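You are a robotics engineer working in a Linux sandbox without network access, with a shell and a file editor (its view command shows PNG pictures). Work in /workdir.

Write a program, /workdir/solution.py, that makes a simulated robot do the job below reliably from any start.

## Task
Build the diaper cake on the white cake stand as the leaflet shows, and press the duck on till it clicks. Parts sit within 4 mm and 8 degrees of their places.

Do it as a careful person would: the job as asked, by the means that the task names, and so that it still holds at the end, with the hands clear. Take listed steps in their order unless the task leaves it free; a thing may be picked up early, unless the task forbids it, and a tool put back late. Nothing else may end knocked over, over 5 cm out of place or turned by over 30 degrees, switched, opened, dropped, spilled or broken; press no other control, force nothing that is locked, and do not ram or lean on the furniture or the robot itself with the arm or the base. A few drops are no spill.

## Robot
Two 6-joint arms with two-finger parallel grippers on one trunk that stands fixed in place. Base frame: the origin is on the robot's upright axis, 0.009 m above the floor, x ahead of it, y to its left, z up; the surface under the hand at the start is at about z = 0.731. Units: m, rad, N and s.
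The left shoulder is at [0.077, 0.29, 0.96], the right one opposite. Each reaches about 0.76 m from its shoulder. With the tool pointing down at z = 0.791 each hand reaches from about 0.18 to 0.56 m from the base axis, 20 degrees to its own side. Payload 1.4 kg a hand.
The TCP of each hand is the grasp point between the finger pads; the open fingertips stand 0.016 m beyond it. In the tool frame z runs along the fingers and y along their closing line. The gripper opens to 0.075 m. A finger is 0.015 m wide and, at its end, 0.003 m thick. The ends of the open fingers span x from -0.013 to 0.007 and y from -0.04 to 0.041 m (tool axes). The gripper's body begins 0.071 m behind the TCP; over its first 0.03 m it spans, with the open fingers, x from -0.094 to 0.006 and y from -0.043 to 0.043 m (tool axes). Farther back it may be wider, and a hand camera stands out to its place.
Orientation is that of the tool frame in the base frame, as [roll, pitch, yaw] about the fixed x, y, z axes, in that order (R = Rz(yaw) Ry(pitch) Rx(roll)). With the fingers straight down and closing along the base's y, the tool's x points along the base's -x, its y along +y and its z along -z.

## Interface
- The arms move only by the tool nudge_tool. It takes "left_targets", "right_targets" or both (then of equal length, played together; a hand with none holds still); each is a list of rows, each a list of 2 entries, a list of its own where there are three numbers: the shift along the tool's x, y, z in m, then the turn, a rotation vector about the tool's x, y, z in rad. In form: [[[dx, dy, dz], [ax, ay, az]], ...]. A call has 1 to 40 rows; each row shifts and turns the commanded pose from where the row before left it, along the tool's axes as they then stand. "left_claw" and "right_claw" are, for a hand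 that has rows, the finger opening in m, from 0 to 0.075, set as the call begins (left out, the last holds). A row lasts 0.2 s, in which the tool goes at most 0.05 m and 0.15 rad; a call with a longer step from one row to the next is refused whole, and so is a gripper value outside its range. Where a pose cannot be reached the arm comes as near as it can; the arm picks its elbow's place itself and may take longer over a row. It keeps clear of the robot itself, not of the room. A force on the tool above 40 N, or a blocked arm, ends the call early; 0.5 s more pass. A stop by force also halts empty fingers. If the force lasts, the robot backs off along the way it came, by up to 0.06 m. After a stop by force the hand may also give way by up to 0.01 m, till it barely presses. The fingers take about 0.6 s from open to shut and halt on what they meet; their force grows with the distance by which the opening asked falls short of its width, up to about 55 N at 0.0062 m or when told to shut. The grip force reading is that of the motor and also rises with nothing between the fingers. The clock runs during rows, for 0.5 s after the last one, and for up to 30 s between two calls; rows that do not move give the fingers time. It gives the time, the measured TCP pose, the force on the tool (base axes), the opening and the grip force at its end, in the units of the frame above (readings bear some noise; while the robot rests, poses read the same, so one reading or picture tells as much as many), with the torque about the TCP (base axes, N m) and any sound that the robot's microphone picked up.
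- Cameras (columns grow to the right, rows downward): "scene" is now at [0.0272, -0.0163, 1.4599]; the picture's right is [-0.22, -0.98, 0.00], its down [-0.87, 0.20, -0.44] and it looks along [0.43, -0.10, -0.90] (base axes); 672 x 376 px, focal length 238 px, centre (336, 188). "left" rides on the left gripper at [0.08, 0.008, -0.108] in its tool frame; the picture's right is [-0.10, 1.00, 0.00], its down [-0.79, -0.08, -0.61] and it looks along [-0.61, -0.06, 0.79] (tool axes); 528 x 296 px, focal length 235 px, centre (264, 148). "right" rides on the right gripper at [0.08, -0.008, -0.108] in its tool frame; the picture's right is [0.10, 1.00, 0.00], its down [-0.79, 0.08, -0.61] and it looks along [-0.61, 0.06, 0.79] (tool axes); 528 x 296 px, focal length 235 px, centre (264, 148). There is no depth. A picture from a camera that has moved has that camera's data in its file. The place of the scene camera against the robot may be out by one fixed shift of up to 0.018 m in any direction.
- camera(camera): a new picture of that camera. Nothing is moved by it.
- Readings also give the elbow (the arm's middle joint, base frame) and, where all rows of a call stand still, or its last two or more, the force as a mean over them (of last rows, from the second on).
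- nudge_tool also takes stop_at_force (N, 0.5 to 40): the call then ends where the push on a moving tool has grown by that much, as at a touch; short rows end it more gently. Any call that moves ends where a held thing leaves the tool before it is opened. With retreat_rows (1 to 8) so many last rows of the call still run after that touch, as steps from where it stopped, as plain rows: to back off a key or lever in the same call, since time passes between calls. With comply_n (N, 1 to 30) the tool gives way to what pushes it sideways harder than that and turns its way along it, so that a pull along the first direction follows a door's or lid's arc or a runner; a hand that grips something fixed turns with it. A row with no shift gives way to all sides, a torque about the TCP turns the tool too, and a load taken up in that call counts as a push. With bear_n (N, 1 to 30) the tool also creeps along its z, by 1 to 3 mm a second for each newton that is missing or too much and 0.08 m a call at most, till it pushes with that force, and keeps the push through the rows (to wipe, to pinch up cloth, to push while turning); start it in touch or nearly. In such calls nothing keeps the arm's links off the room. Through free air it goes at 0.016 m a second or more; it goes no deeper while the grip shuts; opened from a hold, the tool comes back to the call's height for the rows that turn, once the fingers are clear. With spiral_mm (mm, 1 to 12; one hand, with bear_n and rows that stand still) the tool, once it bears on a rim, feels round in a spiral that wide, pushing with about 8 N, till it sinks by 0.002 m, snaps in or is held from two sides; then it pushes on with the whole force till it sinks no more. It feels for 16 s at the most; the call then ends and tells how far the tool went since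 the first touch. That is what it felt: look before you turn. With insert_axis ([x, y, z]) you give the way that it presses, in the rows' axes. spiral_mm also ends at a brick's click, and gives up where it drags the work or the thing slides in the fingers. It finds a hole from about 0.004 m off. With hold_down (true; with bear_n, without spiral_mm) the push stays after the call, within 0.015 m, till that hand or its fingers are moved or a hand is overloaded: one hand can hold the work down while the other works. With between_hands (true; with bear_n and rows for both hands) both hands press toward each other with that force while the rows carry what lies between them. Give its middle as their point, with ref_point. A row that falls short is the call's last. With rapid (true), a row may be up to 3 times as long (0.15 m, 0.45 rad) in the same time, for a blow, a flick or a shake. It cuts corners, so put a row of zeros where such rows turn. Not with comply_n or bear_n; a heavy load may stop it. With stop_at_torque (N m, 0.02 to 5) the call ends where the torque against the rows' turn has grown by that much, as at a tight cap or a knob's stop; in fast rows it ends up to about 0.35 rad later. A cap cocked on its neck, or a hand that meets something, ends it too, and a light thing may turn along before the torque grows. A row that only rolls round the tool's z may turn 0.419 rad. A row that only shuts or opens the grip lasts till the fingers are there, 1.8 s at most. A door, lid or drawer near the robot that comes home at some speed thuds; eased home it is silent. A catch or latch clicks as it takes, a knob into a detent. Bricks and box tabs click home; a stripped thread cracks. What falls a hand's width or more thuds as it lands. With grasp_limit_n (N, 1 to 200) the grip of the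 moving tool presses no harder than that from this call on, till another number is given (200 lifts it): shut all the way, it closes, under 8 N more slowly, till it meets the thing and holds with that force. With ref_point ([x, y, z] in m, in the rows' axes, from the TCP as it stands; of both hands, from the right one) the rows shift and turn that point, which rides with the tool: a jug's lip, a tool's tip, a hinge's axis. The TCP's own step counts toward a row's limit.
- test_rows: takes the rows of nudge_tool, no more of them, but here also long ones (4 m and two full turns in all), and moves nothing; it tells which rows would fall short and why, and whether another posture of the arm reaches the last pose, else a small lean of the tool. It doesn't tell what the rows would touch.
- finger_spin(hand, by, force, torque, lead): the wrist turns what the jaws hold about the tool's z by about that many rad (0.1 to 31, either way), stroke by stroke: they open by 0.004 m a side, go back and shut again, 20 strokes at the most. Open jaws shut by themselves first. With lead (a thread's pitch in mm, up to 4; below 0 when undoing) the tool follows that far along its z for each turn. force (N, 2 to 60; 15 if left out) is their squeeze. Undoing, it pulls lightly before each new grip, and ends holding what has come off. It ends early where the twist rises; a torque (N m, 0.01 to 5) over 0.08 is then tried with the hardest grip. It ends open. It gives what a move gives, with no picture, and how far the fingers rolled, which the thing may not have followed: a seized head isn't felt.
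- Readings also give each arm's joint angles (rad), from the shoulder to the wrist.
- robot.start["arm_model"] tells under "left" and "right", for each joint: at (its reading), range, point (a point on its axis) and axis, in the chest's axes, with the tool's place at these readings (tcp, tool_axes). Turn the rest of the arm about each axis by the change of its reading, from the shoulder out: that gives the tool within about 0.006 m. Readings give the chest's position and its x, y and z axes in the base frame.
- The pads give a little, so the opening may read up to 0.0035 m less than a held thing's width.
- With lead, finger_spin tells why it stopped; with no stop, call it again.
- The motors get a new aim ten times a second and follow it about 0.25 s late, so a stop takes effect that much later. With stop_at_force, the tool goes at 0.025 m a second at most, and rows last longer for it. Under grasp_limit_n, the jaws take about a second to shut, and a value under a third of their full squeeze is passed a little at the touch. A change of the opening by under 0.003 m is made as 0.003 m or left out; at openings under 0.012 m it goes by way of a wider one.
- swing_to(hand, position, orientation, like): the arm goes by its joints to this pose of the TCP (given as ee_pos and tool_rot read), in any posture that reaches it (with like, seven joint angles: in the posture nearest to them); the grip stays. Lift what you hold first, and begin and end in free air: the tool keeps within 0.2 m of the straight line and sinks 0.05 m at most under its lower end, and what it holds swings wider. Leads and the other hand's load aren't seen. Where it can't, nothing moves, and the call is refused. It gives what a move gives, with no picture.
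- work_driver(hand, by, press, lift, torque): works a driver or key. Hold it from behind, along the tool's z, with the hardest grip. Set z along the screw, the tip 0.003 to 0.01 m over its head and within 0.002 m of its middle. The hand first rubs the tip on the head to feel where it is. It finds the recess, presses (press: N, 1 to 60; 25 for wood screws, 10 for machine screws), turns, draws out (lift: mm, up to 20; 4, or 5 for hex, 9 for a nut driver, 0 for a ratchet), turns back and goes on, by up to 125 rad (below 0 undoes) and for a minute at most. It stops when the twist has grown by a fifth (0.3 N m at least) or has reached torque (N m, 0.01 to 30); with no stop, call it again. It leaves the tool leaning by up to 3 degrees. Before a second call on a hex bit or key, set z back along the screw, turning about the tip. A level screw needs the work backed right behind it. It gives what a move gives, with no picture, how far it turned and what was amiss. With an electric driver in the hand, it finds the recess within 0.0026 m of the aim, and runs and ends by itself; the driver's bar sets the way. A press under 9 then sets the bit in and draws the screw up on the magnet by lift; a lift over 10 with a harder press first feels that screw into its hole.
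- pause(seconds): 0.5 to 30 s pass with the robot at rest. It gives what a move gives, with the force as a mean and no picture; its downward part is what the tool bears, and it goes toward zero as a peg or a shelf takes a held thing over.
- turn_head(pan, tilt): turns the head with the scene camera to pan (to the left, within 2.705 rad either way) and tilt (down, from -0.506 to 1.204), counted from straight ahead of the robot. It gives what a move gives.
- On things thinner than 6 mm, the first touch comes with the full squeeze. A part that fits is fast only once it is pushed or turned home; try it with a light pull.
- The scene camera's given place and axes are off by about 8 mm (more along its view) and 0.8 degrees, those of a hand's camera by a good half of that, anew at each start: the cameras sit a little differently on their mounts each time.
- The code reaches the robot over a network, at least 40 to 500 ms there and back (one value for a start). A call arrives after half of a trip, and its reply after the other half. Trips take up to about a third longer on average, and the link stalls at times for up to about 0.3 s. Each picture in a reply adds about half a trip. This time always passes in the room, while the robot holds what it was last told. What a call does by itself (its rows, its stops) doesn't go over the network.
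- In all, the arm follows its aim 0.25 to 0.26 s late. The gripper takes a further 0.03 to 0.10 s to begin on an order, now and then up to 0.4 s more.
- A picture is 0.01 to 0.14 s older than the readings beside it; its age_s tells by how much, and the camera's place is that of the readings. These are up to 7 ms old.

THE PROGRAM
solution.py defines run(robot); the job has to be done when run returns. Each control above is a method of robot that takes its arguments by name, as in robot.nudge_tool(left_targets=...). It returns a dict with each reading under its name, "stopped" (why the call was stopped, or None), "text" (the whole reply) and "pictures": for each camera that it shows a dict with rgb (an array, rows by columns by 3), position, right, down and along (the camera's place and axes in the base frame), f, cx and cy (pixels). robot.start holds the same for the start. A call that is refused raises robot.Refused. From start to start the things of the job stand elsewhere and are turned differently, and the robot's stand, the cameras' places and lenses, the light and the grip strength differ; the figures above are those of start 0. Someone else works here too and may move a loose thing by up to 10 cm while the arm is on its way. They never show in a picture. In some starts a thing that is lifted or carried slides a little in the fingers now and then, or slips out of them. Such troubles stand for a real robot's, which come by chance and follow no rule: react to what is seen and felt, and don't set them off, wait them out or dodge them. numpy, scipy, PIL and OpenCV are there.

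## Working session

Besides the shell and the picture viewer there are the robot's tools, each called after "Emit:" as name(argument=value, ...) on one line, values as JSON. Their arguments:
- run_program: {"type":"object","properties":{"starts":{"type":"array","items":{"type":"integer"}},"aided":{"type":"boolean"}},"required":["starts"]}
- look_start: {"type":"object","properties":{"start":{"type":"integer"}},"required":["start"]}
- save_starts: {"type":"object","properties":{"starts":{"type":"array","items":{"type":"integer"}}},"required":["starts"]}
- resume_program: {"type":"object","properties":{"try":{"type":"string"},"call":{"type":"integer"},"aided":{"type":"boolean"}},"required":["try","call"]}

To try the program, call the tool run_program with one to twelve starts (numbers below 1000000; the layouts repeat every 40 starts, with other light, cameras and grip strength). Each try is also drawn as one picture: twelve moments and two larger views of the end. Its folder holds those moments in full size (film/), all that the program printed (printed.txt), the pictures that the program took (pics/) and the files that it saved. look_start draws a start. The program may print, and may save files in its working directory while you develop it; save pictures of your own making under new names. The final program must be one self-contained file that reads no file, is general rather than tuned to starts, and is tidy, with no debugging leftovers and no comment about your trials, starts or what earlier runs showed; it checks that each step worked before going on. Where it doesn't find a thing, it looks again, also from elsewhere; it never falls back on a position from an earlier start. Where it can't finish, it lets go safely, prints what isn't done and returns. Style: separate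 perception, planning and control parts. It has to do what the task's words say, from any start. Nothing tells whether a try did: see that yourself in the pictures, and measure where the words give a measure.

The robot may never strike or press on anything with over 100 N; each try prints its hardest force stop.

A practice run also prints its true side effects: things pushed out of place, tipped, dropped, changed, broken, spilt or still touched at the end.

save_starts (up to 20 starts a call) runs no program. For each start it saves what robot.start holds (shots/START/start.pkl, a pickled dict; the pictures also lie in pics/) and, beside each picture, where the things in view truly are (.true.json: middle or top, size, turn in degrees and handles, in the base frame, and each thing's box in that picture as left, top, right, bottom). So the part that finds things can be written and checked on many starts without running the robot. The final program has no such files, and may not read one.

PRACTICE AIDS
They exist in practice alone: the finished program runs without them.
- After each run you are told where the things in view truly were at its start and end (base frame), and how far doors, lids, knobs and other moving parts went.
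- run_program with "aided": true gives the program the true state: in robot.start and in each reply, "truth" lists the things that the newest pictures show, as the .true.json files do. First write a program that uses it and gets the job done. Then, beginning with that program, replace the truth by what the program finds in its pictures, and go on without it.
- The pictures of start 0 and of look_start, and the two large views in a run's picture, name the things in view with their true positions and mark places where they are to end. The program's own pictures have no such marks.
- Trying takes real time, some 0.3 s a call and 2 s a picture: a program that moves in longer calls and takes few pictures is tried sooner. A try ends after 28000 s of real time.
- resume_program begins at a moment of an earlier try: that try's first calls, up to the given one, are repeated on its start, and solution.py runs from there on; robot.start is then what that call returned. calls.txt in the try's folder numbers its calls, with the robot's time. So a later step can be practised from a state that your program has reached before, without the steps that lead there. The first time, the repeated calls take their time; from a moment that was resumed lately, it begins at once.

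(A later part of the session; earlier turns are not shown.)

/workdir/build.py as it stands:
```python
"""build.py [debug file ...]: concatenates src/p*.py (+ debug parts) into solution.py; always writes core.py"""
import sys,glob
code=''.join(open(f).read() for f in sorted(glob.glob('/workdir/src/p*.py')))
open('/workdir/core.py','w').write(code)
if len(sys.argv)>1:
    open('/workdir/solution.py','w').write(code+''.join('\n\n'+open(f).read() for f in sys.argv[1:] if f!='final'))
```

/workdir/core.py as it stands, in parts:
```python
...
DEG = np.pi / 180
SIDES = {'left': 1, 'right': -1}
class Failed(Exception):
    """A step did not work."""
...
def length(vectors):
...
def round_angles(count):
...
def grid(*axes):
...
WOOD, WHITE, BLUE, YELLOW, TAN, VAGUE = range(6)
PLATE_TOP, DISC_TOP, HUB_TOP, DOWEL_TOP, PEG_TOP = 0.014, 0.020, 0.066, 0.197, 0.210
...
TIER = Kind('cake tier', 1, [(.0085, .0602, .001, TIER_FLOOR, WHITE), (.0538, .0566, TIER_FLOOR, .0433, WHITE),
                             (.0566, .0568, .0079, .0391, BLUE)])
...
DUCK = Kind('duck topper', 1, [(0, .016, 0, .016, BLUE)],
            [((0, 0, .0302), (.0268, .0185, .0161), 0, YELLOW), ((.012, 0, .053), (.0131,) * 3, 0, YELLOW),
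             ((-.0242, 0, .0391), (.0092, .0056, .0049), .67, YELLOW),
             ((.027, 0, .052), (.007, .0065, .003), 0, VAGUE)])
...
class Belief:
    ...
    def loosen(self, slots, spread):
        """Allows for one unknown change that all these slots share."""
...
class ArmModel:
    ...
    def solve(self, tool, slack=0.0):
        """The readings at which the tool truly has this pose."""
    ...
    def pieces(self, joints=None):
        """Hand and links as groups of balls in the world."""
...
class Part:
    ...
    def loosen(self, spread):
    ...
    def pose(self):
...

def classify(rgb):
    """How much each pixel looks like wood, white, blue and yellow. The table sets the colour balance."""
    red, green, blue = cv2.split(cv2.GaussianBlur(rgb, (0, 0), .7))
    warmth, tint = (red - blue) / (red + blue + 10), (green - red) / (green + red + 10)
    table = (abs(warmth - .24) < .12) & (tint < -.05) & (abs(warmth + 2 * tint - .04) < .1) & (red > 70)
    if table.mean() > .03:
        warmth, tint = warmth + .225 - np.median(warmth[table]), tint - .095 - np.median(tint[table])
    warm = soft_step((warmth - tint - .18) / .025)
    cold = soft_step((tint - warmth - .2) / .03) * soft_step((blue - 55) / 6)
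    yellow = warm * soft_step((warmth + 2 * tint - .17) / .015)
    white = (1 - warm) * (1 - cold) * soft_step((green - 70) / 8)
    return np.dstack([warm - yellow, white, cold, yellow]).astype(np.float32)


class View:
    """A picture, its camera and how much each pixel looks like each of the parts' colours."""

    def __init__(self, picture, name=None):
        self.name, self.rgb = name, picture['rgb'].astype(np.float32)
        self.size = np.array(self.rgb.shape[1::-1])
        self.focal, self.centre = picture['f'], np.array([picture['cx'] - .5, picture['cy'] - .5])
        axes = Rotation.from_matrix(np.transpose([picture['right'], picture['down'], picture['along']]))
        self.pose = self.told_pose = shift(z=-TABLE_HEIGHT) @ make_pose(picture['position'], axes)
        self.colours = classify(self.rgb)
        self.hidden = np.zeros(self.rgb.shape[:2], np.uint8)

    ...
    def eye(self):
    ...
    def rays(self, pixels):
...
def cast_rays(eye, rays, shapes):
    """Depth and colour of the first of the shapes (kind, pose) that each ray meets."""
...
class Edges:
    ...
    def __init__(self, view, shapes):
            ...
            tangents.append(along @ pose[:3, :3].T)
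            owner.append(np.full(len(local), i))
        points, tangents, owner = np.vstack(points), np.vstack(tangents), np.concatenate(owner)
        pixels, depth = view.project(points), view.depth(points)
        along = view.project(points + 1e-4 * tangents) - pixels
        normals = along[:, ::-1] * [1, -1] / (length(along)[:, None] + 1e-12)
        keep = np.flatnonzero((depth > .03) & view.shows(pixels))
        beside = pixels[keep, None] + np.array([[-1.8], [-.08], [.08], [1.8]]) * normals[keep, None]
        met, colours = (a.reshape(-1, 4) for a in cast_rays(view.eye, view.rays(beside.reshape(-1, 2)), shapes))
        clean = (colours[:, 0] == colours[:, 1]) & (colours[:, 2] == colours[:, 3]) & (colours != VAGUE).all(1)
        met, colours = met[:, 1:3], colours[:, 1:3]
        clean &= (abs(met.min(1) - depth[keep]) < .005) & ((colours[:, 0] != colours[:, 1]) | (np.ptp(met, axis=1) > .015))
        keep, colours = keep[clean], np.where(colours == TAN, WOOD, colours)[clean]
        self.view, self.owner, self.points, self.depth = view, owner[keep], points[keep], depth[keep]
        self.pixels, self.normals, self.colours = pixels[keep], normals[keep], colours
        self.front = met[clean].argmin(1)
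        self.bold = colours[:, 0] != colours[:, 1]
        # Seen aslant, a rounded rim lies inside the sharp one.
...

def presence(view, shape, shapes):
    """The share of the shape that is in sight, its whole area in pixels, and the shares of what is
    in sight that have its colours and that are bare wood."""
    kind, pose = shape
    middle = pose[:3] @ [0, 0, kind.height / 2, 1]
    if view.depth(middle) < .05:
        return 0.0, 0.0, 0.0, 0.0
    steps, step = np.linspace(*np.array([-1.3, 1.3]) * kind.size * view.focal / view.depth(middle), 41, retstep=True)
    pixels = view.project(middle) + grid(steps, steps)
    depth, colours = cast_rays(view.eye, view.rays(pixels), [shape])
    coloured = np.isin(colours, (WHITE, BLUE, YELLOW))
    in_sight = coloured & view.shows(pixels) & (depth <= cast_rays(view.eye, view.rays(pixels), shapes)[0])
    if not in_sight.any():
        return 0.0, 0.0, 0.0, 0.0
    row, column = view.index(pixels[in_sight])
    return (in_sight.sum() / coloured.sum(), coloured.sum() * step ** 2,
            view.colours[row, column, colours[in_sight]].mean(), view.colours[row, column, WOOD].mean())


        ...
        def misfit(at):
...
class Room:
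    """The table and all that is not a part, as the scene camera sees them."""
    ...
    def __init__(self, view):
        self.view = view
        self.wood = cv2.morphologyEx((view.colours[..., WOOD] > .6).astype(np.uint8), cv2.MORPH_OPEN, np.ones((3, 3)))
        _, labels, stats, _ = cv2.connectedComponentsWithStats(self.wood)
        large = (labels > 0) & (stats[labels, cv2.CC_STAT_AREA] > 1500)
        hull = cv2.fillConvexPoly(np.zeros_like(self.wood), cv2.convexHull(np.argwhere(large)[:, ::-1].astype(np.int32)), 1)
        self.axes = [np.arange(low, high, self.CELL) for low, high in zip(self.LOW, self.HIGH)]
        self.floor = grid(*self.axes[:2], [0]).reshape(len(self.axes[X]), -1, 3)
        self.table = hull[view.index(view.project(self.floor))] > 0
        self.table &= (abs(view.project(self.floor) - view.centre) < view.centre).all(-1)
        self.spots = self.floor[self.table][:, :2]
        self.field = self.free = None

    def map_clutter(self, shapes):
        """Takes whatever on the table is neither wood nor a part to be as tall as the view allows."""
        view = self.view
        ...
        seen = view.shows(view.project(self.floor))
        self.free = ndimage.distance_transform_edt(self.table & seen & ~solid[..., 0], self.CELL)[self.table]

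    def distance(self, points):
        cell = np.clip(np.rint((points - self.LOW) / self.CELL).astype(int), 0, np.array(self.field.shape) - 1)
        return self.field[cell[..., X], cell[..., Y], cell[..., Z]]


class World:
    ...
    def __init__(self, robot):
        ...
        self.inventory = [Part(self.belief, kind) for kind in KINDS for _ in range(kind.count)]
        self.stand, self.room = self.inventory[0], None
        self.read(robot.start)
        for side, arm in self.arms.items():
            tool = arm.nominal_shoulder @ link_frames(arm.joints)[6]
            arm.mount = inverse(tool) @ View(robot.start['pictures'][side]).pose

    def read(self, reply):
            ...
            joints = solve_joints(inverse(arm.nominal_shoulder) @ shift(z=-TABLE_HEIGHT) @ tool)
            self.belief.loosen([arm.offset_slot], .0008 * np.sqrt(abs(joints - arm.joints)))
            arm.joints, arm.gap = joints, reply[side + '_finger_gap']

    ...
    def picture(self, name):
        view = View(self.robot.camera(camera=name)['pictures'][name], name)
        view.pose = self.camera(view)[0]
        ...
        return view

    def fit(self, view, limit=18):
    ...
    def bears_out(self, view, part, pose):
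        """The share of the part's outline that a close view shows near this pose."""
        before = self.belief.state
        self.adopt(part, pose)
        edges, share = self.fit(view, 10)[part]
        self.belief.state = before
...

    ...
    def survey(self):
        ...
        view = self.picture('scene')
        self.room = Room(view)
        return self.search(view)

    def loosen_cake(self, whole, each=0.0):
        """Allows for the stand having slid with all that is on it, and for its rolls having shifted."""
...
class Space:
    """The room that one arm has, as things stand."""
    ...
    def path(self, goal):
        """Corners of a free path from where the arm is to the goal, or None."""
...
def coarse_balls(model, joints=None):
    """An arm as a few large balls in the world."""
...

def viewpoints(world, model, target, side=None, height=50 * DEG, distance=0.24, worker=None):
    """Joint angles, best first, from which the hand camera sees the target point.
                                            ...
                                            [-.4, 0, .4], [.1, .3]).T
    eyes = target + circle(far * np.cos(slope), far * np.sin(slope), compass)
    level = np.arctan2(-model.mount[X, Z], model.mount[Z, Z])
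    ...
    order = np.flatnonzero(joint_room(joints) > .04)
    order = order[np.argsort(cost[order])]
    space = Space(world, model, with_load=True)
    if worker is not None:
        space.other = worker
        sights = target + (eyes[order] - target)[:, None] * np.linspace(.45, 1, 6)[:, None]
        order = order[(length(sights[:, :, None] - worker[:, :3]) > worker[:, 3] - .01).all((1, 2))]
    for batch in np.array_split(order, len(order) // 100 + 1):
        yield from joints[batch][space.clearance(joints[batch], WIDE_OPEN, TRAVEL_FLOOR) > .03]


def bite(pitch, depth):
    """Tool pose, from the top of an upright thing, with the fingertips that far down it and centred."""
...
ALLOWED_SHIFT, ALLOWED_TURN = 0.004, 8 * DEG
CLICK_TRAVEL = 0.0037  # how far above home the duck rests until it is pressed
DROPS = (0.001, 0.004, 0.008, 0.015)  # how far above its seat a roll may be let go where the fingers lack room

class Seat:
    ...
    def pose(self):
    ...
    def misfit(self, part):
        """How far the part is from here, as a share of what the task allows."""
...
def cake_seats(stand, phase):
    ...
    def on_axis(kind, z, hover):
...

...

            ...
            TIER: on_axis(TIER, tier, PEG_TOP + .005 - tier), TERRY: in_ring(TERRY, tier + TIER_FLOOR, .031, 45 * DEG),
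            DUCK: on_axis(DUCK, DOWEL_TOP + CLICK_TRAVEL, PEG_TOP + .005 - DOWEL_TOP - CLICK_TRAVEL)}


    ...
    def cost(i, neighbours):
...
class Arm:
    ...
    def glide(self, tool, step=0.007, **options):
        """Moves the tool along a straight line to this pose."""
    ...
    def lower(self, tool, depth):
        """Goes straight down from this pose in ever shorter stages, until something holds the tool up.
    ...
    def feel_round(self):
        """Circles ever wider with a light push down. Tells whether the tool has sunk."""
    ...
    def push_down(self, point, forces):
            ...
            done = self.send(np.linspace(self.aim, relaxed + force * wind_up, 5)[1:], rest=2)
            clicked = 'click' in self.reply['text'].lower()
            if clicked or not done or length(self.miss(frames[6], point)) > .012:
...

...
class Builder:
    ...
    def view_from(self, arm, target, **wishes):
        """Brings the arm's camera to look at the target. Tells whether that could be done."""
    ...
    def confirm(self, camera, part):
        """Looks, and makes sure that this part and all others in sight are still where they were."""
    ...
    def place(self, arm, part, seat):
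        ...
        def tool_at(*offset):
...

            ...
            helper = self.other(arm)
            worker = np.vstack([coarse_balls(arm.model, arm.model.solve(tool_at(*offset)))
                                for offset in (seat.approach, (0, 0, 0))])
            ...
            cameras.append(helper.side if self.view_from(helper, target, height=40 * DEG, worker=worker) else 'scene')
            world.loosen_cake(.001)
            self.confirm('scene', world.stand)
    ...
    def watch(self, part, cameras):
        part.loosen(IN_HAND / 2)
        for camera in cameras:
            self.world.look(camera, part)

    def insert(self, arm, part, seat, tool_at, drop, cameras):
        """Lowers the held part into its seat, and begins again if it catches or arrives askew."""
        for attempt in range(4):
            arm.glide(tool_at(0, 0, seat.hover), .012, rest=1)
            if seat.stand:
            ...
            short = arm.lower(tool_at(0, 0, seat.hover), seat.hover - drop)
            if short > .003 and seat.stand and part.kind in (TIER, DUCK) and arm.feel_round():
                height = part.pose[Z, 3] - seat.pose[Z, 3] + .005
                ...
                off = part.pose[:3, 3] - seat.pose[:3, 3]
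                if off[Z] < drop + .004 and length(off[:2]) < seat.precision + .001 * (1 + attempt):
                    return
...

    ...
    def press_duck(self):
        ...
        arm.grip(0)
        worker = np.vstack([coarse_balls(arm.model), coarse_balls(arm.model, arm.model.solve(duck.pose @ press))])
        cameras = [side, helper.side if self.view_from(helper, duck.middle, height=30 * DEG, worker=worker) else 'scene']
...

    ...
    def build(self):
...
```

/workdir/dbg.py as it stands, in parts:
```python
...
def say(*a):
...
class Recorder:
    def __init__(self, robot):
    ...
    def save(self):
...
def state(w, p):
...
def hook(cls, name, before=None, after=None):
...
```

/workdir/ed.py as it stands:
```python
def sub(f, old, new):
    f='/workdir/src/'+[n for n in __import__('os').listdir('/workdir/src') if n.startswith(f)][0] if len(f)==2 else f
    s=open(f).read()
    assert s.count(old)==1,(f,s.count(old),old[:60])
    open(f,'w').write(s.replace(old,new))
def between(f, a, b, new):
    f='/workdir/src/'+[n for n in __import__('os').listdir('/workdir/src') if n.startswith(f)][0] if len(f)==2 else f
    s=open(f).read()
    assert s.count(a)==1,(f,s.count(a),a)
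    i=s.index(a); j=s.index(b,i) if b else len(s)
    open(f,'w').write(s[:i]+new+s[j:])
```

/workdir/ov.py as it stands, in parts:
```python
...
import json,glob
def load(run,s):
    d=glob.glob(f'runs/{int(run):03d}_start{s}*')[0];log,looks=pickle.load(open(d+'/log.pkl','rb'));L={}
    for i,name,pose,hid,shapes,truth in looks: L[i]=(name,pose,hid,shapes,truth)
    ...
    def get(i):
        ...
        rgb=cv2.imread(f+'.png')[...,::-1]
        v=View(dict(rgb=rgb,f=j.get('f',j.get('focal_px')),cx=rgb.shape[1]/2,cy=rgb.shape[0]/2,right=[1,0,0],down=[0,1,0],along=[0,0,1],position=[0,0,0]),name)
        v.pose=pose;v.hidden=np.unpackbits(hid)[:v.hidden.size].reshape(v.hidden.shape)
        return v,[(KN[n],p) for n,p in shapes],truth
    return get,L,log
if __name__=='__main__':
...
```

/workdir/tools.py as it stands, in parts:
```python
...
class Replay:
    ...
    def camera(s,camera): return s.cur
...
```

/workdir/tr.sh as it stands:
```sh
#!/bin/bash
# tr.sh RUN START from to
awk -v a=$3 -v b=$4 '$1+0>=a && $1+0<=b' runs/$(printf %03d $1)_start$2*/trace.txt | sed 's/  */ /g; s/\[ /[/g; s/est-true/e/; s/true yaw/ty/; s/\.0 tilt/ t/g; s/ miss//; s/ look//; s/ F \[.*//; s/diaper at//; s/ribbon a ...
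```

View /workdir/v/a.png

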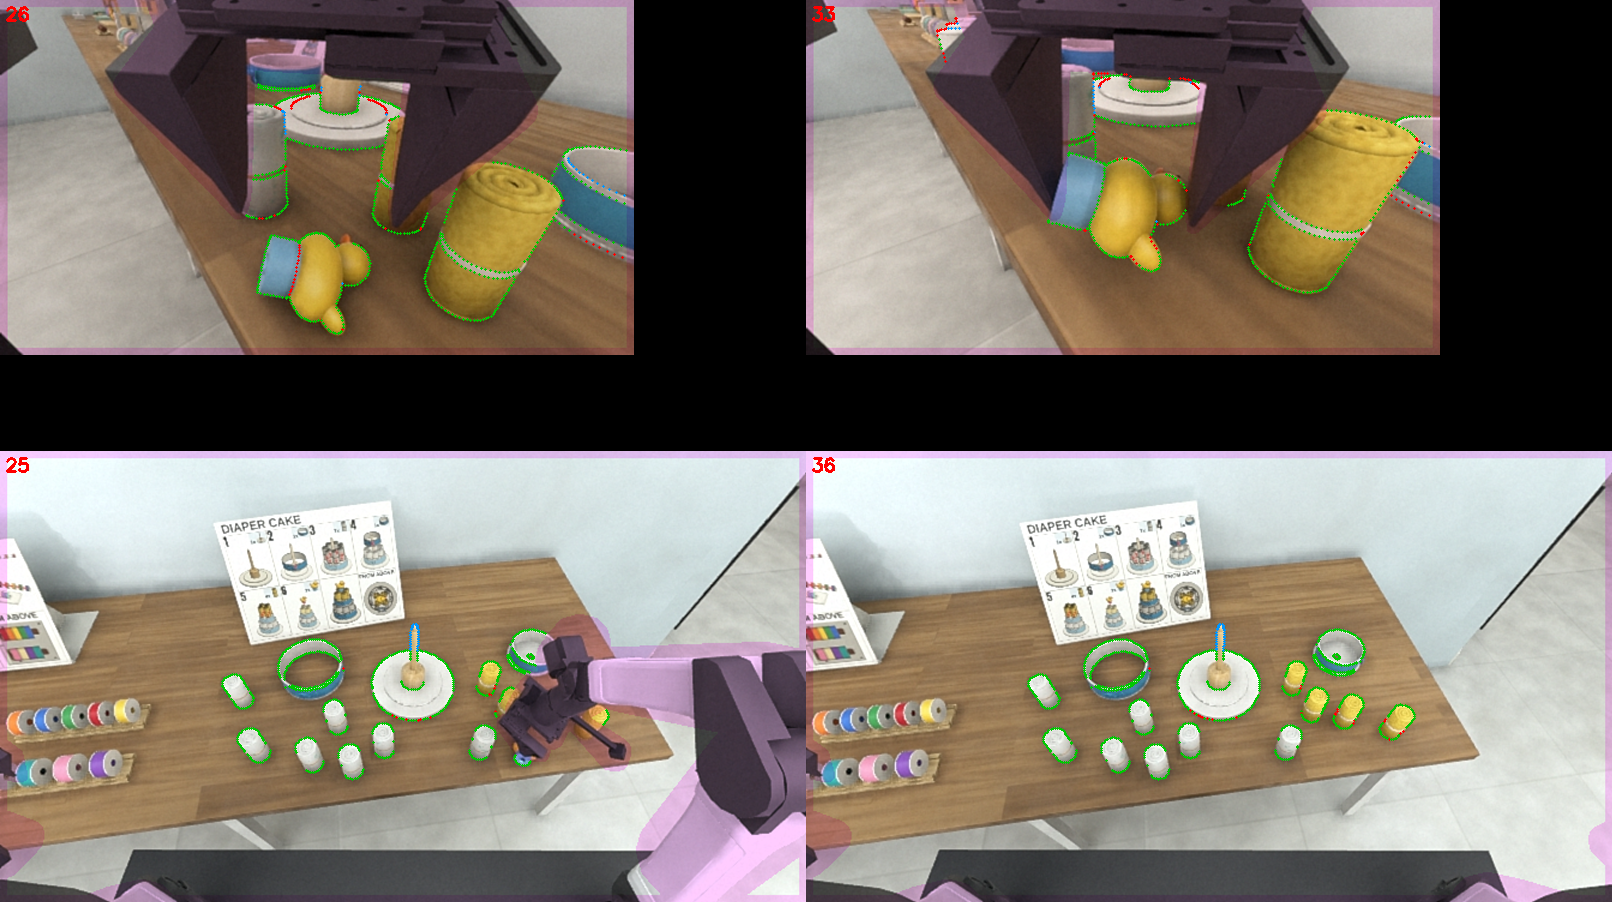

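```bash
cd /workdir && ./tr.sh 16 2 36 112 | grep -v "glide.*z [0-9][0-9]$"
```

```text
36 right all 584 0.94 part 134 0.99  [-186.8 -272.6 16.9] yaw 90 tilt 105.9 e [-1.8 -1.6 -0.1] ty 90 t 107
38 settle [0.1 0. -0.1]
39 settle [-0.3 0.5 -0.2]
40 grip (0, 20) 0.0518 16.6
42 right all 335 0.97 part 119 0.99  [-189.7 -269.6 41.9] yaw 97 tilt 109.0 e [-0.7 -1.6 -1.1] ty 97 t 108
42 PLACE cake [0. 0. 200.7] yaw 90
46 scene all 426 0.96 part 6 0.50  [-1.7 -0.2 262.8] yaw 90 tilt 0.7 e [-5.7 0.8 -6.2] ty 91 t 1
47 right all 119 0.61 part 119 0.61  [-1.5 0. 263.1] yaw 90 tilt 0.8 e [-5.5 1. -5.9] ty 91 t 1
48 left all 181 0.90 part 22 0.73  [1.4 0.2 264.4] yaw 89 tilt 1.2 e [-2.6 1.2 -4.6] ty 91 t 1
49 glide [-1.3 1.2 -1.5] z 234
50 right all 125 0.58 part 112 0.64  [-1. 1.4 246.3] yaw 90 tilt 1.3 e [-2. 1.4 -4.7] ty 92 t 1
51 left all 148 0.95 part 13 0.92  [-0.6 1.2 246.8] yaw 90 tilt 1.2 e [-1.6 1.2 -4.2] ty 92 t 1
55 settle [0.4 0. 0.3]
56 glide [0.3 0. 3.9] z 228
57 glide [-0. 0.4 1.1] z 223
58 glide [0.1 0.4 3.9] z 220
62 glide [-0.9 1.7 -5.1] z 220
63 right all 121 0.74 part 109 0.74  [0.7 0.8 229.3] yaw 94 tilt 6.6 e [-0.3 -0.2 -5.7] ty 93 t 2
64 left all 96 0.84 part 17 1.00  [1. -0.8 231.7] yaw 96 tilt 4.2 e [-0. -1.8 -3.3] ty 93 t 2
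65 glide [-1.6 -1.4 -2. ] z 231
66 right all 129 0.60 part 112 0.64  [-0.2 -1.1 244.5] yaw 94 tilt 2.3 e [0.8 -1.1 -3.5] ty 87 t 3
67 left all 88 0.85 part 15 0.93  [-0.4 -1.1 244.2] yaw 94 tilt 2.4 e [0.6 -1.1 -3.8] ty 87 t 3
69 settle [-0.6 0.3 -0.4]
70 glide [-0.2 0.8 1.8] z 227
71 glide [0.4 0.8 0.5] z 222
72 glide [0. 0.5 2.8] z 219
73 right all 122 0.74 part 108 0.80  [0. 1. 237.5] yaw 90 tilt 0.4 e [1. -1. -4.5] ty 83 t 5
74 left all 49 0.69 part 15 0.87  [0.1 0.8 237.9] yaw 90 tilt 0.1 e [1.1 -1.2 -4.1] ty 83 t 5
75 grip (np.float64(0.09),) 0.0747 0.0
76 glide [-0. 0.2 -3.4] z 244
77 glide [0.4 0.4 -1.9] z 253
78 right all 148 0.74 part 146 0.74  [-1. 1.5 228.8] yaw 77 tilt 2.0 e [-2. 1.5 -5.2] ty 76 t 0
79 left all 166 0.92 part 23 1.00  [-0.4 1.2 230.1] yaw 78 tilt 1.4 e [-1.4 1.2 -3.9] ty 76 t 0
79 PICK left duck topper [527. -125. 230.] pitch 99 q [-0.9 0.9 1.6 -1.1 -0.7 0.2] t=231 cpu=44
82 scene all 502 0.89 part 11 0.82  [1.8 0.6 230.3] yaw 78 tilt 1.6 e [0.8 0.6 -3.7] ty 76 t 0
83 left all 143 0.84 part 142 0.85  [1.8 0.6 230.3] yaw 77 tilt 1.7 e [0.8 0.6 -3.7] ty 76 t 0
84 glide [-1.2 -1.1 3.2] z 248
85 settle [-0.8 0.6 -1.6]
86 glide [-1.3 -0.1 -0.8] z 220
87 grip (0, 20) 0.0525 16.5
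88 glide [0.7 1.8 -8.4] z 249
89 left all 118 0.90 part 118 0.90  [3.3 0.5 255.7] yaw 79 tilt 6.7 e [2.3 -0.5 -0.3] ty 76 t 2
89 PLACE cake [0. 0. 200.7] yaw 90
92 scene all 536 0.89 part 12 0.92  [-1. 2.3 262.2] yaw 91 tilt 0.4 e [3. 0.3 -2.8] ty 87 t 4
93 left all 119 0.85 part 119 0.85  [-1.3 2. 262.4] yaw 90 tilt 0.4 e [2.7 -0. -2.6] ty 87 t 4
94 right all 154 0.87 part 27 0.96  [-2.9 3.3 263.3] yaw 92 tilt 2.3 e [1.1 1.3 -1.7] ty 87 t 4
95 glide [-2.1 -2.7 -4.6] z 233
96 left all 131 0.73 part 113 0.76  [-2.2 -3.7 243.4] yaw 89 tilt 2.4 e [0.8 0.3 -0.6] ty 85 t 3
97 right all 99 0.81 part 27 1.00  [-2.5 -3.7 242.9] yaw 90 tilt 2.6 e [0.5 0.3 -1.1] ty 85 t 3
100 settle [0.2 -0.2 0.2]
101 glide [0.2 0.3 -0.5] z 228
102 glide [0.9 -0.5 2.6] z 223
103 glide [0.5 -0.5 5.5] z 220
105 glide [0.6 0.1 -1.9] z 220
106 left all 126 0.79 part 106 0.83  [1.3 -0.7 232.6] yaw 86 tilt 5.5 e [1.3 -1.7 -1.4] ty 85 t 1
107 right all 85 0.81 part 26 1.00  [1.3 -0.4 232.7] yaw 87 tilt 5.1 e [1.3 -1.4 -1.3] ty 85 t 1
108 grip (np.float64(0.09),) 0.0751 0.0
109 glide [0.9 0.1 -7.3] z 243
110 glide [1.4 0. -0.3] z 246
111 left all 166 0.84 part 152 0.83  [-0.2 0.1 233.7] yaw 85 tilt 0.0 e [-0.2 -0.9 -0.3] ty 85 t 0
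112 right all 117 0.85 part 31 0.97  [-1.3 -3.4 234.1] yaw 88 tilt 2.9 e [-1.3 -4.4 0.1] ty 85 t 0
112 PICK left duck topper [526. -130. 234.] pitch 98 q [-1. 1. 1.4 -1.1 -0.9 0.2] t=277 cpu=46
```

```bash
cd /workdir && python ov.py 16 2 2 1.5 47 48 73 74 111 112
```

```text
(no output)
```

View /workdir/v/a.png

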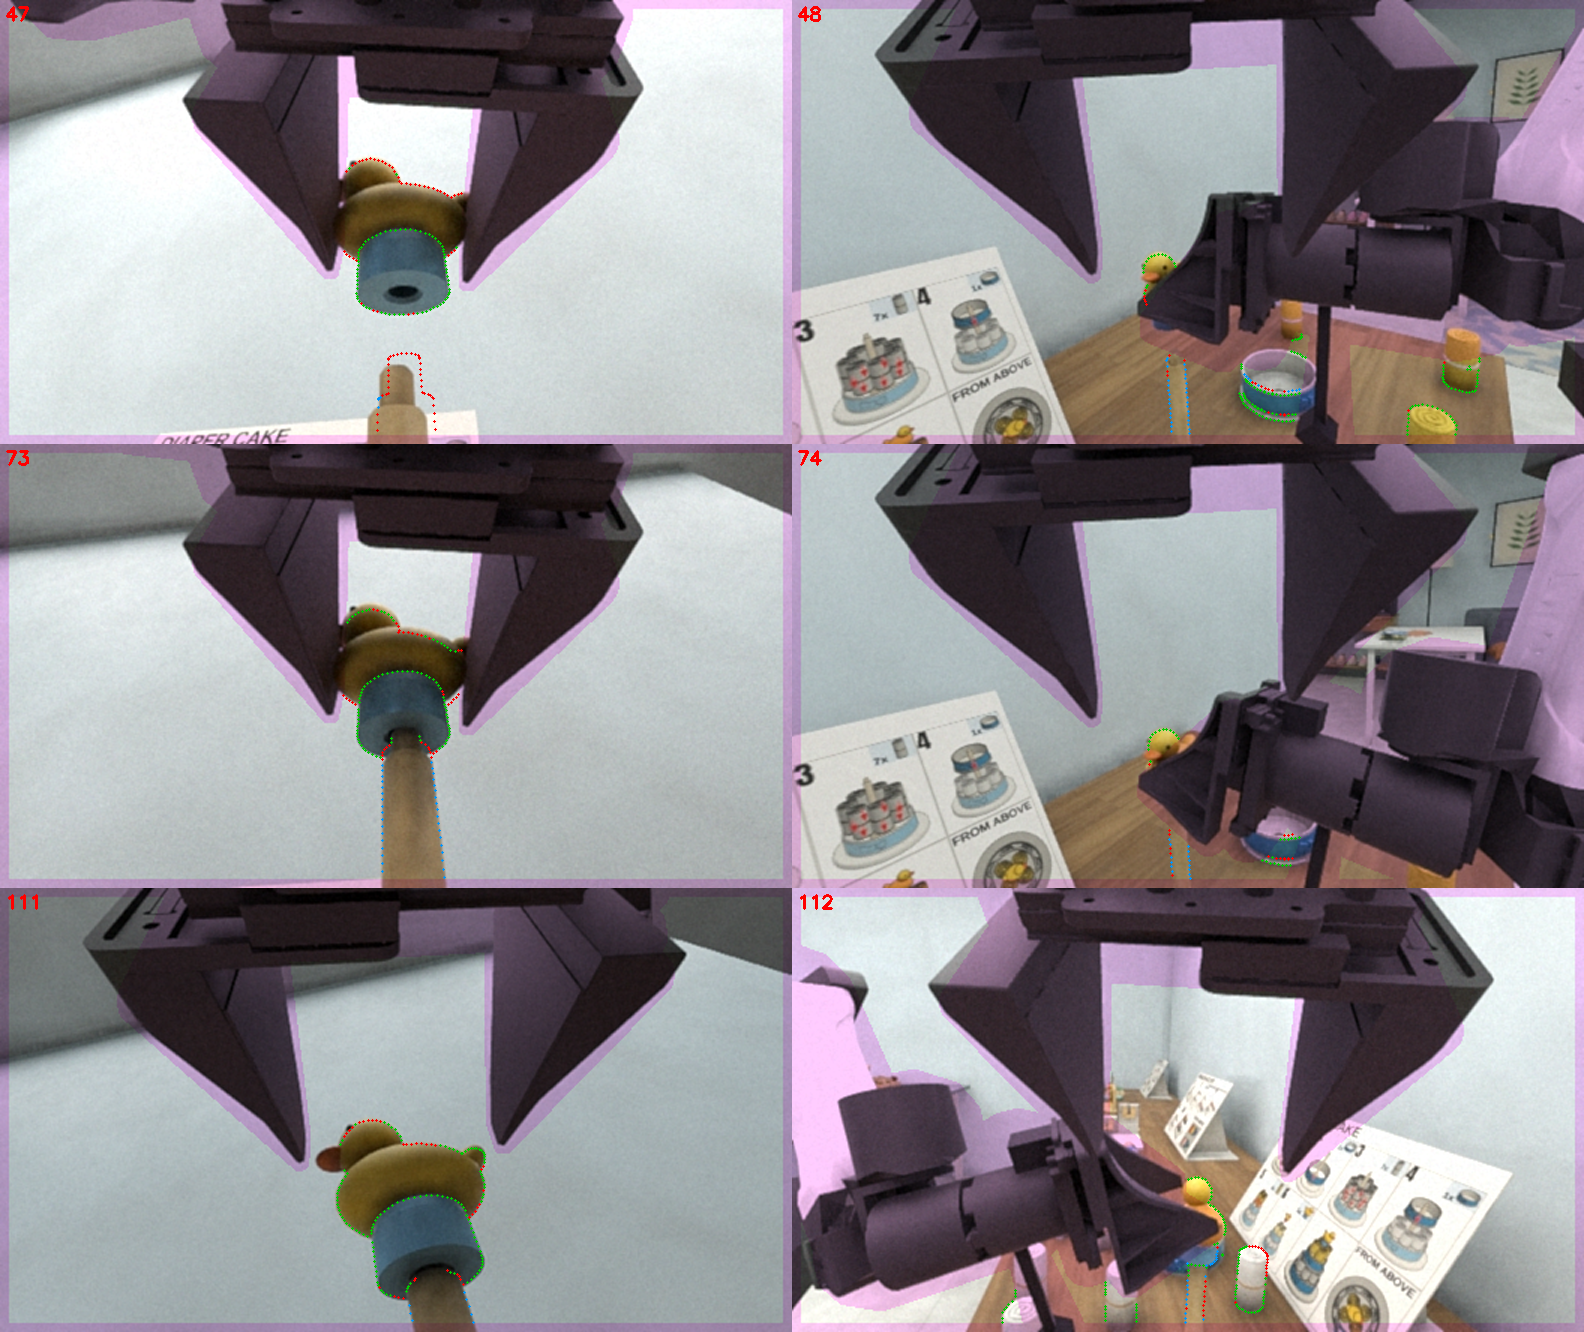

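```bash
cd /workdir && cat > /tmp/e.py <<'EOF'
import sys; sys.path.insert(0,'/workdir')
from ed import *
sub('p4',"clicked = 'click' in self.reply['text'].lower()","clicked = any(sound in (self.reply.get('heard') or '') for sound in ('click', 'snap'))")
sub('p3',"CLICK_TRAVEL = 0.0037  # how far above home the duck rests until it is pressed\n","DUCK_SEAT = 0.2002  # where the duck rests on the peg; it clicks home a millimetre lower\n")
sub('p3',"on_axis(DUCK, DOWEL_TOP + CLICK_TRAVEL, PEG_TOP + .005 - DOWEL_TOP - CLICK_TRAVEL)","on_axis(DUCK, DUCK_SEAT, PEG_TOP + .005 - DUCK_SEAT)")
between('p1','def classify(rgb):','    warm = soft_step','''def classify(rgb, balance):
    """How much each pixel looks like wood, white, blue and yellow. A picture that shows much of the
    table renews its camera's colour balance."""
    red, green, blue = cv2.split(cv2.GaussianBlur(rgb, (0, 0), .7))
    warmth, tint = (red - blue) / (red + blue + 10), (green - red) / (green + red + 10)
    table = (abs(warmth - .24) < .12) & (tint < -.05) & (abs(warmth + 2 * tint - .04) < .1) & (red > 70)
    if table.mean() > .15:
        balance[:] = .225 - np.median(warmth[table]), -.095 - np.median(tint[table])
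    warmth, tint = warmth + balance[0], tint + balance[1]
''')
sub('p1','''    def __init__(self, picture, name=None):
        self.name, self.rgb = name, picture['rgb'].astype(np.float32)''','''    def __init__(self, picture, name, balance, room=None):
        self.name, self.rgb, self.room = name, picture['rgb'].astype(np.float32), room''')
sub('p1','classify(self.rgb)','classify(self.rgb, balance)')
sub('p1','''        met, colours = (a.reshape(-1, 4) for a in cast_rays(view.eye, view.rays(beside.reshape(-1, 2)), shapes))
''','''        rays = view.rays(beside.reshape(-1, 2))
        met, colours = cast_rays(view.eye, rays, shapes)
        colours[(colours == WOOD) & ~view.room.shows_table(view.eye, rays)] = WHITE
        met, colours = met.reshape(-1, 4), colours.reshape(-1, 4)
''')
sub('p2','''        self.field = self.free = None
''','''        self.bare, self.field, self.free = self.table, None, None
''')
sub('p2','''        self.free = ndimage.distance_transform_edt(self.table & seen & ~solid[..., 0], self.CELL)[self.table]

    def distance(self, points):
        cell = np.clip(np.rint((points - self.LOW) / self.CELL).astype(int), 0, np.array(self.field.shape) - 1)
        return self.field[cell[..., X], cell[..., Y], cell[..., Z]]
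''','''        self.bare = self.table & ~solid[..., 0]
        self.free = ndimage.distance_transform_edt(self.bare & seen, self.CELL)[self.table]

    def cells(self, points):
        cell = np.rint((points - self.LOW) / self.CELL).clip(0, [len(axis) - 1 for axis in self.axes]).astype(int)
        return cell[..., X], cell[..., Y], cell[..., Z]

    def distance(self, points):
        return self.field[self.cells(points)]

    def shows_table(self, eye, rays):
        """Which rays end on the bare table, rather than on the pale wall, floor or leaflet."""
        return self.bare[self.cells(eye - rays * eye[Z] / np.minimum(rays[:, Z:], -1e-3))[:2]]
''')
sub('p2','''        self.stand, self.room = self.inventory[0], None
''','''        self.stand, self.room = self.inventory[0], None
        self.balances = {name: np.zeros(2) for name in ('scene', *SIDES)}
''')
sub('p2',"View(robot.start['pictures'][side]).pose","View(robot.start['pictures'][side], side, self.balances[side]).pose")
sub('p2',"['pictures'][name], name)","['pictures'][name], name, self.balances[name], self.room)")
sub('p2',"        self.room = Room(view)\n","        self.room = view.room = Room(view)\n")
between('p3','def viewpoints(','    eyes = target','''def viewpoints(world, model, target, side=None, height=50 * DEG, distance=0.24, work=()):
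    """Joint angles, best first, from which the hand camera sees the target point. side is the wanted
    compass direction from the target; work, tool poses of the other arm to see past and keep off."""
    target = np.asarray(target)
    compass, slope, far, aside, over = grid(round_angles(24), np.arange(3, 90, 12) * DEG, np.arange(.17, .5, .05),
                                            [-.4, 0, .4], [.1, .3]).T
''')
between('p3','''    order = order[np.argsort(cost[order])]
''','    for batch in','''    space = Space(world, model, with_load=True)
    worker = next(arm for arm in world.arms.values() if arm is not model)
    for tool in work:
        space.other = np.vstack([space.other, coarse_balls(worker, worker.solve(tool))])
        balls, sights = np.vstack(worker.pieces(worker.solve(tool))), (eyes[order] - target) / far[order, None]
        along = np.clip(sights @ (balls[:, :3] - target).T, .005, far[order, None])
        beside = length(target + along[..., None] * sights[:, None] - balls[:, :3]) - balls[:, 3]
        cost[order] += 6 * np.clip(1 - beside / (.008 + .12 * along), 0, 1).max(1)
    order = order[np.argsort(cost[order])]
''')
between('p5','''            worker = np.vstack([coarse_balls(arm.model, arm.model.solve(tool_at''','            world.loosen_cake(.001)','''            if part.kind is DUCK:
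                wishes = dict(target=seat.pose[:3, 3] + [0, 0, .008], height=12 * DEG, distance=.2)
            else:
                wishes = dict(target=seat.pose[:3, 3] + [0, 0, min(seat.hover, .05) + .02], height=40 * DEG)
            helps = self.view_from(helper, work=[tool_at(*seat.approach), tool_at(0, 0, 0)], **wishes)
            cameras.append(helper.side if helps else 'scene')
''')
between('p5','''        worker = np.vstack([coarse_balls(arm.model), coarse''','''        for camera in cameras:
            self.confirm(camera, duck)
        above''','''        helps = self.view_from(helper, duck.pose[:3, 3], height=25 * DEG, work=[above, duck.pose @ press])
        cameras = [side, helper.side if helps else 'scene']
''')
sub('p5','''            if short > .003 and seat.stand and part.kind in (TIER, DUCK) and arm.feel_round():''','''            if short > .003 and pegged and arm.feel_round():''')
sub('p5','''        for attempt in range(4):
            arm.glide(tool_at(0, 0, seat.hover), .012''','''        pegged = seat.stand and part.kind in (TIER, DUCK)
        for attempt in range(4):
            arm.glide(tool_at(0, 0, seat.hover), .012''')
sub('p5','''and length(off[:2]) < seat.precision + .001 * (1 + attempt):''','''and (pegged or length(off[:2]) < seat.precision + .001 * (1 + attempt)):''')
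sub('/workdir/ov.py',"position=[0,0,0]),name)","position=[0,0,0]),name,BAL.setdefault((d,name),np.zeros(2)),ROOM.get(d))")
sub('/workdir/ov.py',"def load(run,s):","BAL={};ROOM={}\ndef load(run,s):")
sub('/workdir/ov.py',"    return get,L,log","    for i in sorted(L)[4::-1]: v,sh,_=get(i)\n    ROOM[d]=Room(v);ROOM[d].map_clutter(sh)\n    return get,L,log")
sub('/workdir/ov.py',"_start{s}*')[0]","_start{s}')[0]")
sub('/workdir/tr.sh',"_start$2*/","_start$2/")
EOF
python /tmp/e.py; cat > e7.py <<'EOF'
_init = Failed.__init__
Failed.__init__ = lambda s, *a: (say('FAILED', *a), _init(s, *a))[1]
hook(Builder, 'find_bow', after=lambda b, o, ring: say('BOW', ring.oriented, state(b.world, ring)))
hook(Builder, 'release', after=lambda b, o, arm, part, seat, c: say('RELEASED', f'misfit {seat.misfit(part):.2f}', state(b.world, part)))
MOST_SETBACKS = 6
def run(robot):
    robot = Recorder(robot)
    try: Builder(robot).build()
    except Exception: print(traceback.format_exc()[-400:])
    robot.camera(camera='scene')
    robot.save()
EOF
python build.py dbg.py e7.py; cat tools.py; python ov.py 16 2 2 1.0 47 48 73 111
```

```text
from core import *
import pickle,time,sys,mont
np.set_printoptions(precision=2,suppress=True,linewidth=200)
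def draw(v,shapes,k=2,flip=None):
    im=v.rgb[...,::-1].copy();im[v.hidden>0]*=[1,.8,1]
    im=cv2.resize(im.astype(np.uint8),None,fx=k,fy=k,interpolation=cv2.INTER_CUBIC);E=Edges(v,shapes)
    if len(E.owner):
      t,ok=E.find(np.full(len(E.owner),2.5))
      for u,g,b in zip(E.pixels,ok&(abs(t)<1.3),E.bold): cv2.circle(im,tuple(np.round((u+.5)*k-.5).astype(int)),1,((0,200,0) if b else (255,150,0)) if g else (0,0,255),-1)
    return im if v.name=='scene' else im[::-1,::-1].copy()
def truth_of(log,T=None):
    T={} if T is None else T
    for n,kw,o in log:
        for t in o.get('truth') or []: T[t['name'],tuple(t['centre'])]=t
    return list(T.values())
def compare(w,T):
    A=[];B=[]
    for p in w.parts:
        c=np.array([t['centre'][:2] for t in T if t['name']==p.kind.name]);A.append(p.middle[:2]);B.append(c[length(c-A[-1]).argmin()])
    A,B=np.array(A)@[1,1j],np.array(B)@[1,1j];k=np.array([p.kind is not DUCK for p in w.parts])&(abs(A-B)<.06)
    a,b=A-A[k].mean(),B-B[k].mean();r=np.vdot(a[k],b[k])/np.vdot(a[k],a[k]);return abs(a*r-b)*1e3,abs(r)
class Replay:
    def __init__(s,f): s.start,s.log=pickle.load(open(f,'rb'))
    def camera(s,camera): return s.cur
def replay_cal(s,run='010'):
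    R=Replay(f'runs/{run}_start{s}/log.pkl');w=World(R);T=truth_of(R.log);shots={h:[] for h in SIDES};V=[]
    for n,kw,o in R.log:
        if n=='nudge_tool':
            w.read(o);h='left' if 'left_targets' in kw else 'right';w.arms[h].slack=o['slack'];continue
        R.cur=o;c=kw['camera']
        if c=='scene': w.survey();V.append(w.room.view)
        elif not w.parts:
            shots[c].append((View(o['pictures'][c]),w.arms[c].gap))
            if len(shots[c])==2: w.arms[c].mount=fit_mount(w.arms[c].mount,shots[c])
        else: V.append(w.look(c)[0])
    return w,V,T
KN={k.name:k for k in KINDS}
def closeups(s,run='012'):
    R=Replay(f'runs/{run}_start{s}/log.pkl');out,P=pickle.load(open(f'runs/{run}_start{s}/out.pkl','rb'));V=[]
    for i,pose,hid in out:
        c=R.log[i][1]['camera'];v=View(R.log[i][2]['pictures'][c],c);v.pose=pose;v.hidden=hid;V.append(v)
    return V,[(KN[n],p) for n,p in P],truth_of(R.log)
def crop(v,c,r,n,im=None,k=1):
    u=(v.project(np.array(c))+.5)*k-.5;r=r*v.focal/v.depth(np.array(c))*k;im=v.rgb[...,::-1] if im is None else im[::-1,::-1]
    return cv2.warpAffine(im.astype(np.float32),np.array([[-2*r/n,0,u[0]+r],[0,-2*r/n,u[1]+r]]),(n,n),flags=cv2.INTER_CUBIC|cv2.WARP_INVERSE_MAP).clip(0,255).astype(np.uint8)
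```

View /workdir/v/a.png

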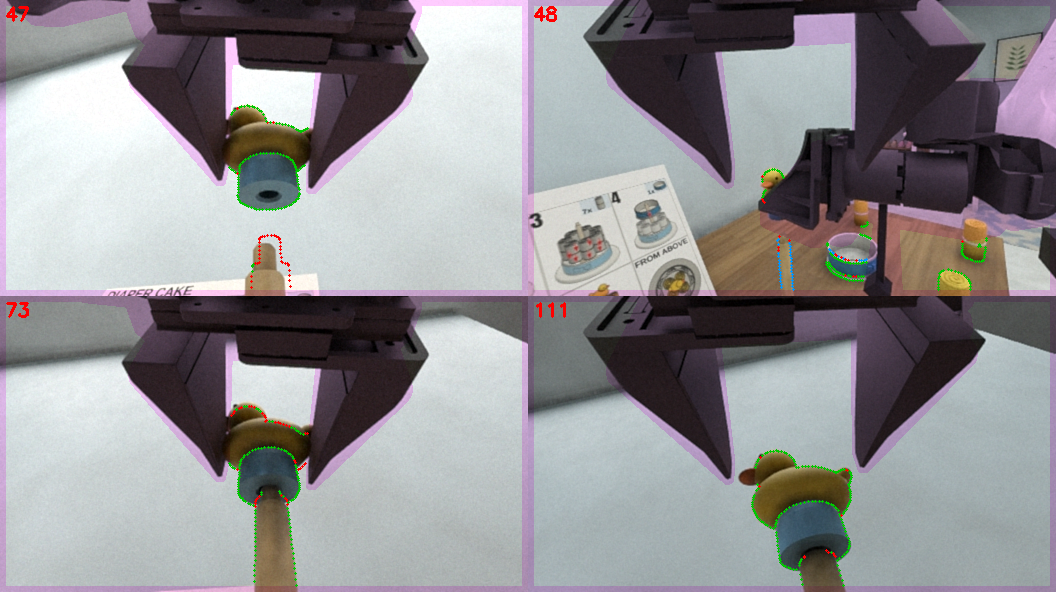

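```bash
cd /workdir && cat > /tmp/e.py <<'EOF'
import sys; sys.path.insert(0,'/workdir')
from ed import *
sub('p2',".0008 * np.sqrt(abs(joints",".0012 * np.sqrt(abs(joints")
between('p2','''        before = self.belief.state
        view.support = self.fit(view)
''',None,'''        prior = self.belief.state
        view.support = self.fit(view)
        doubts = [(self.parts, self.arms[name].offset_slot, np.full(6, .008), .85, 30)] if name in self.arms else []
        if suspect:
            spread = suspect.doubt if doubt is None else doubt
            doubts += [([suspect], suspect.slot, spread, .85, 36), ([suspect], suspect.slot, 2.5 * spread, .6, 70)]
        for witnesses, slot, spread, enough, limit in doubts:
            share = borne_out(view.support, witnesses)[1]
            if share < enough:
                best, self.belief.state = self.belief.state, prior
                self.belief.loosen([slot], spread)
                loosened, support = self.belief.state, self.fit(view, limit)
                edges, new_share = borne_out(support, witnesses)
                if edges >= 15 and new_share > max(share + (.15 if witnesses == [suspect] else .1), .45):
                    view.support, prior = support, loosened
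                else:
                    self.belief.state = best
        view.pose = self.camera(view)[0]
        return view
''')
sub('p1','''def presence(view, shape, shapes):''','''def borne_out(support, parts):
    """How many edges of these parts were expected, and the share of them that was there."""
    edges, shares = np.reshape([support[part] for part in parts], (-1, 2)).T
    return edges.sum(), edges @ shares / max(edges.sum(), 1)


def presence(view, shape, shapes):''')
EOF
python /tmp/e.py; python build.py dbg.py e7.py
```

```text
(no output)
```

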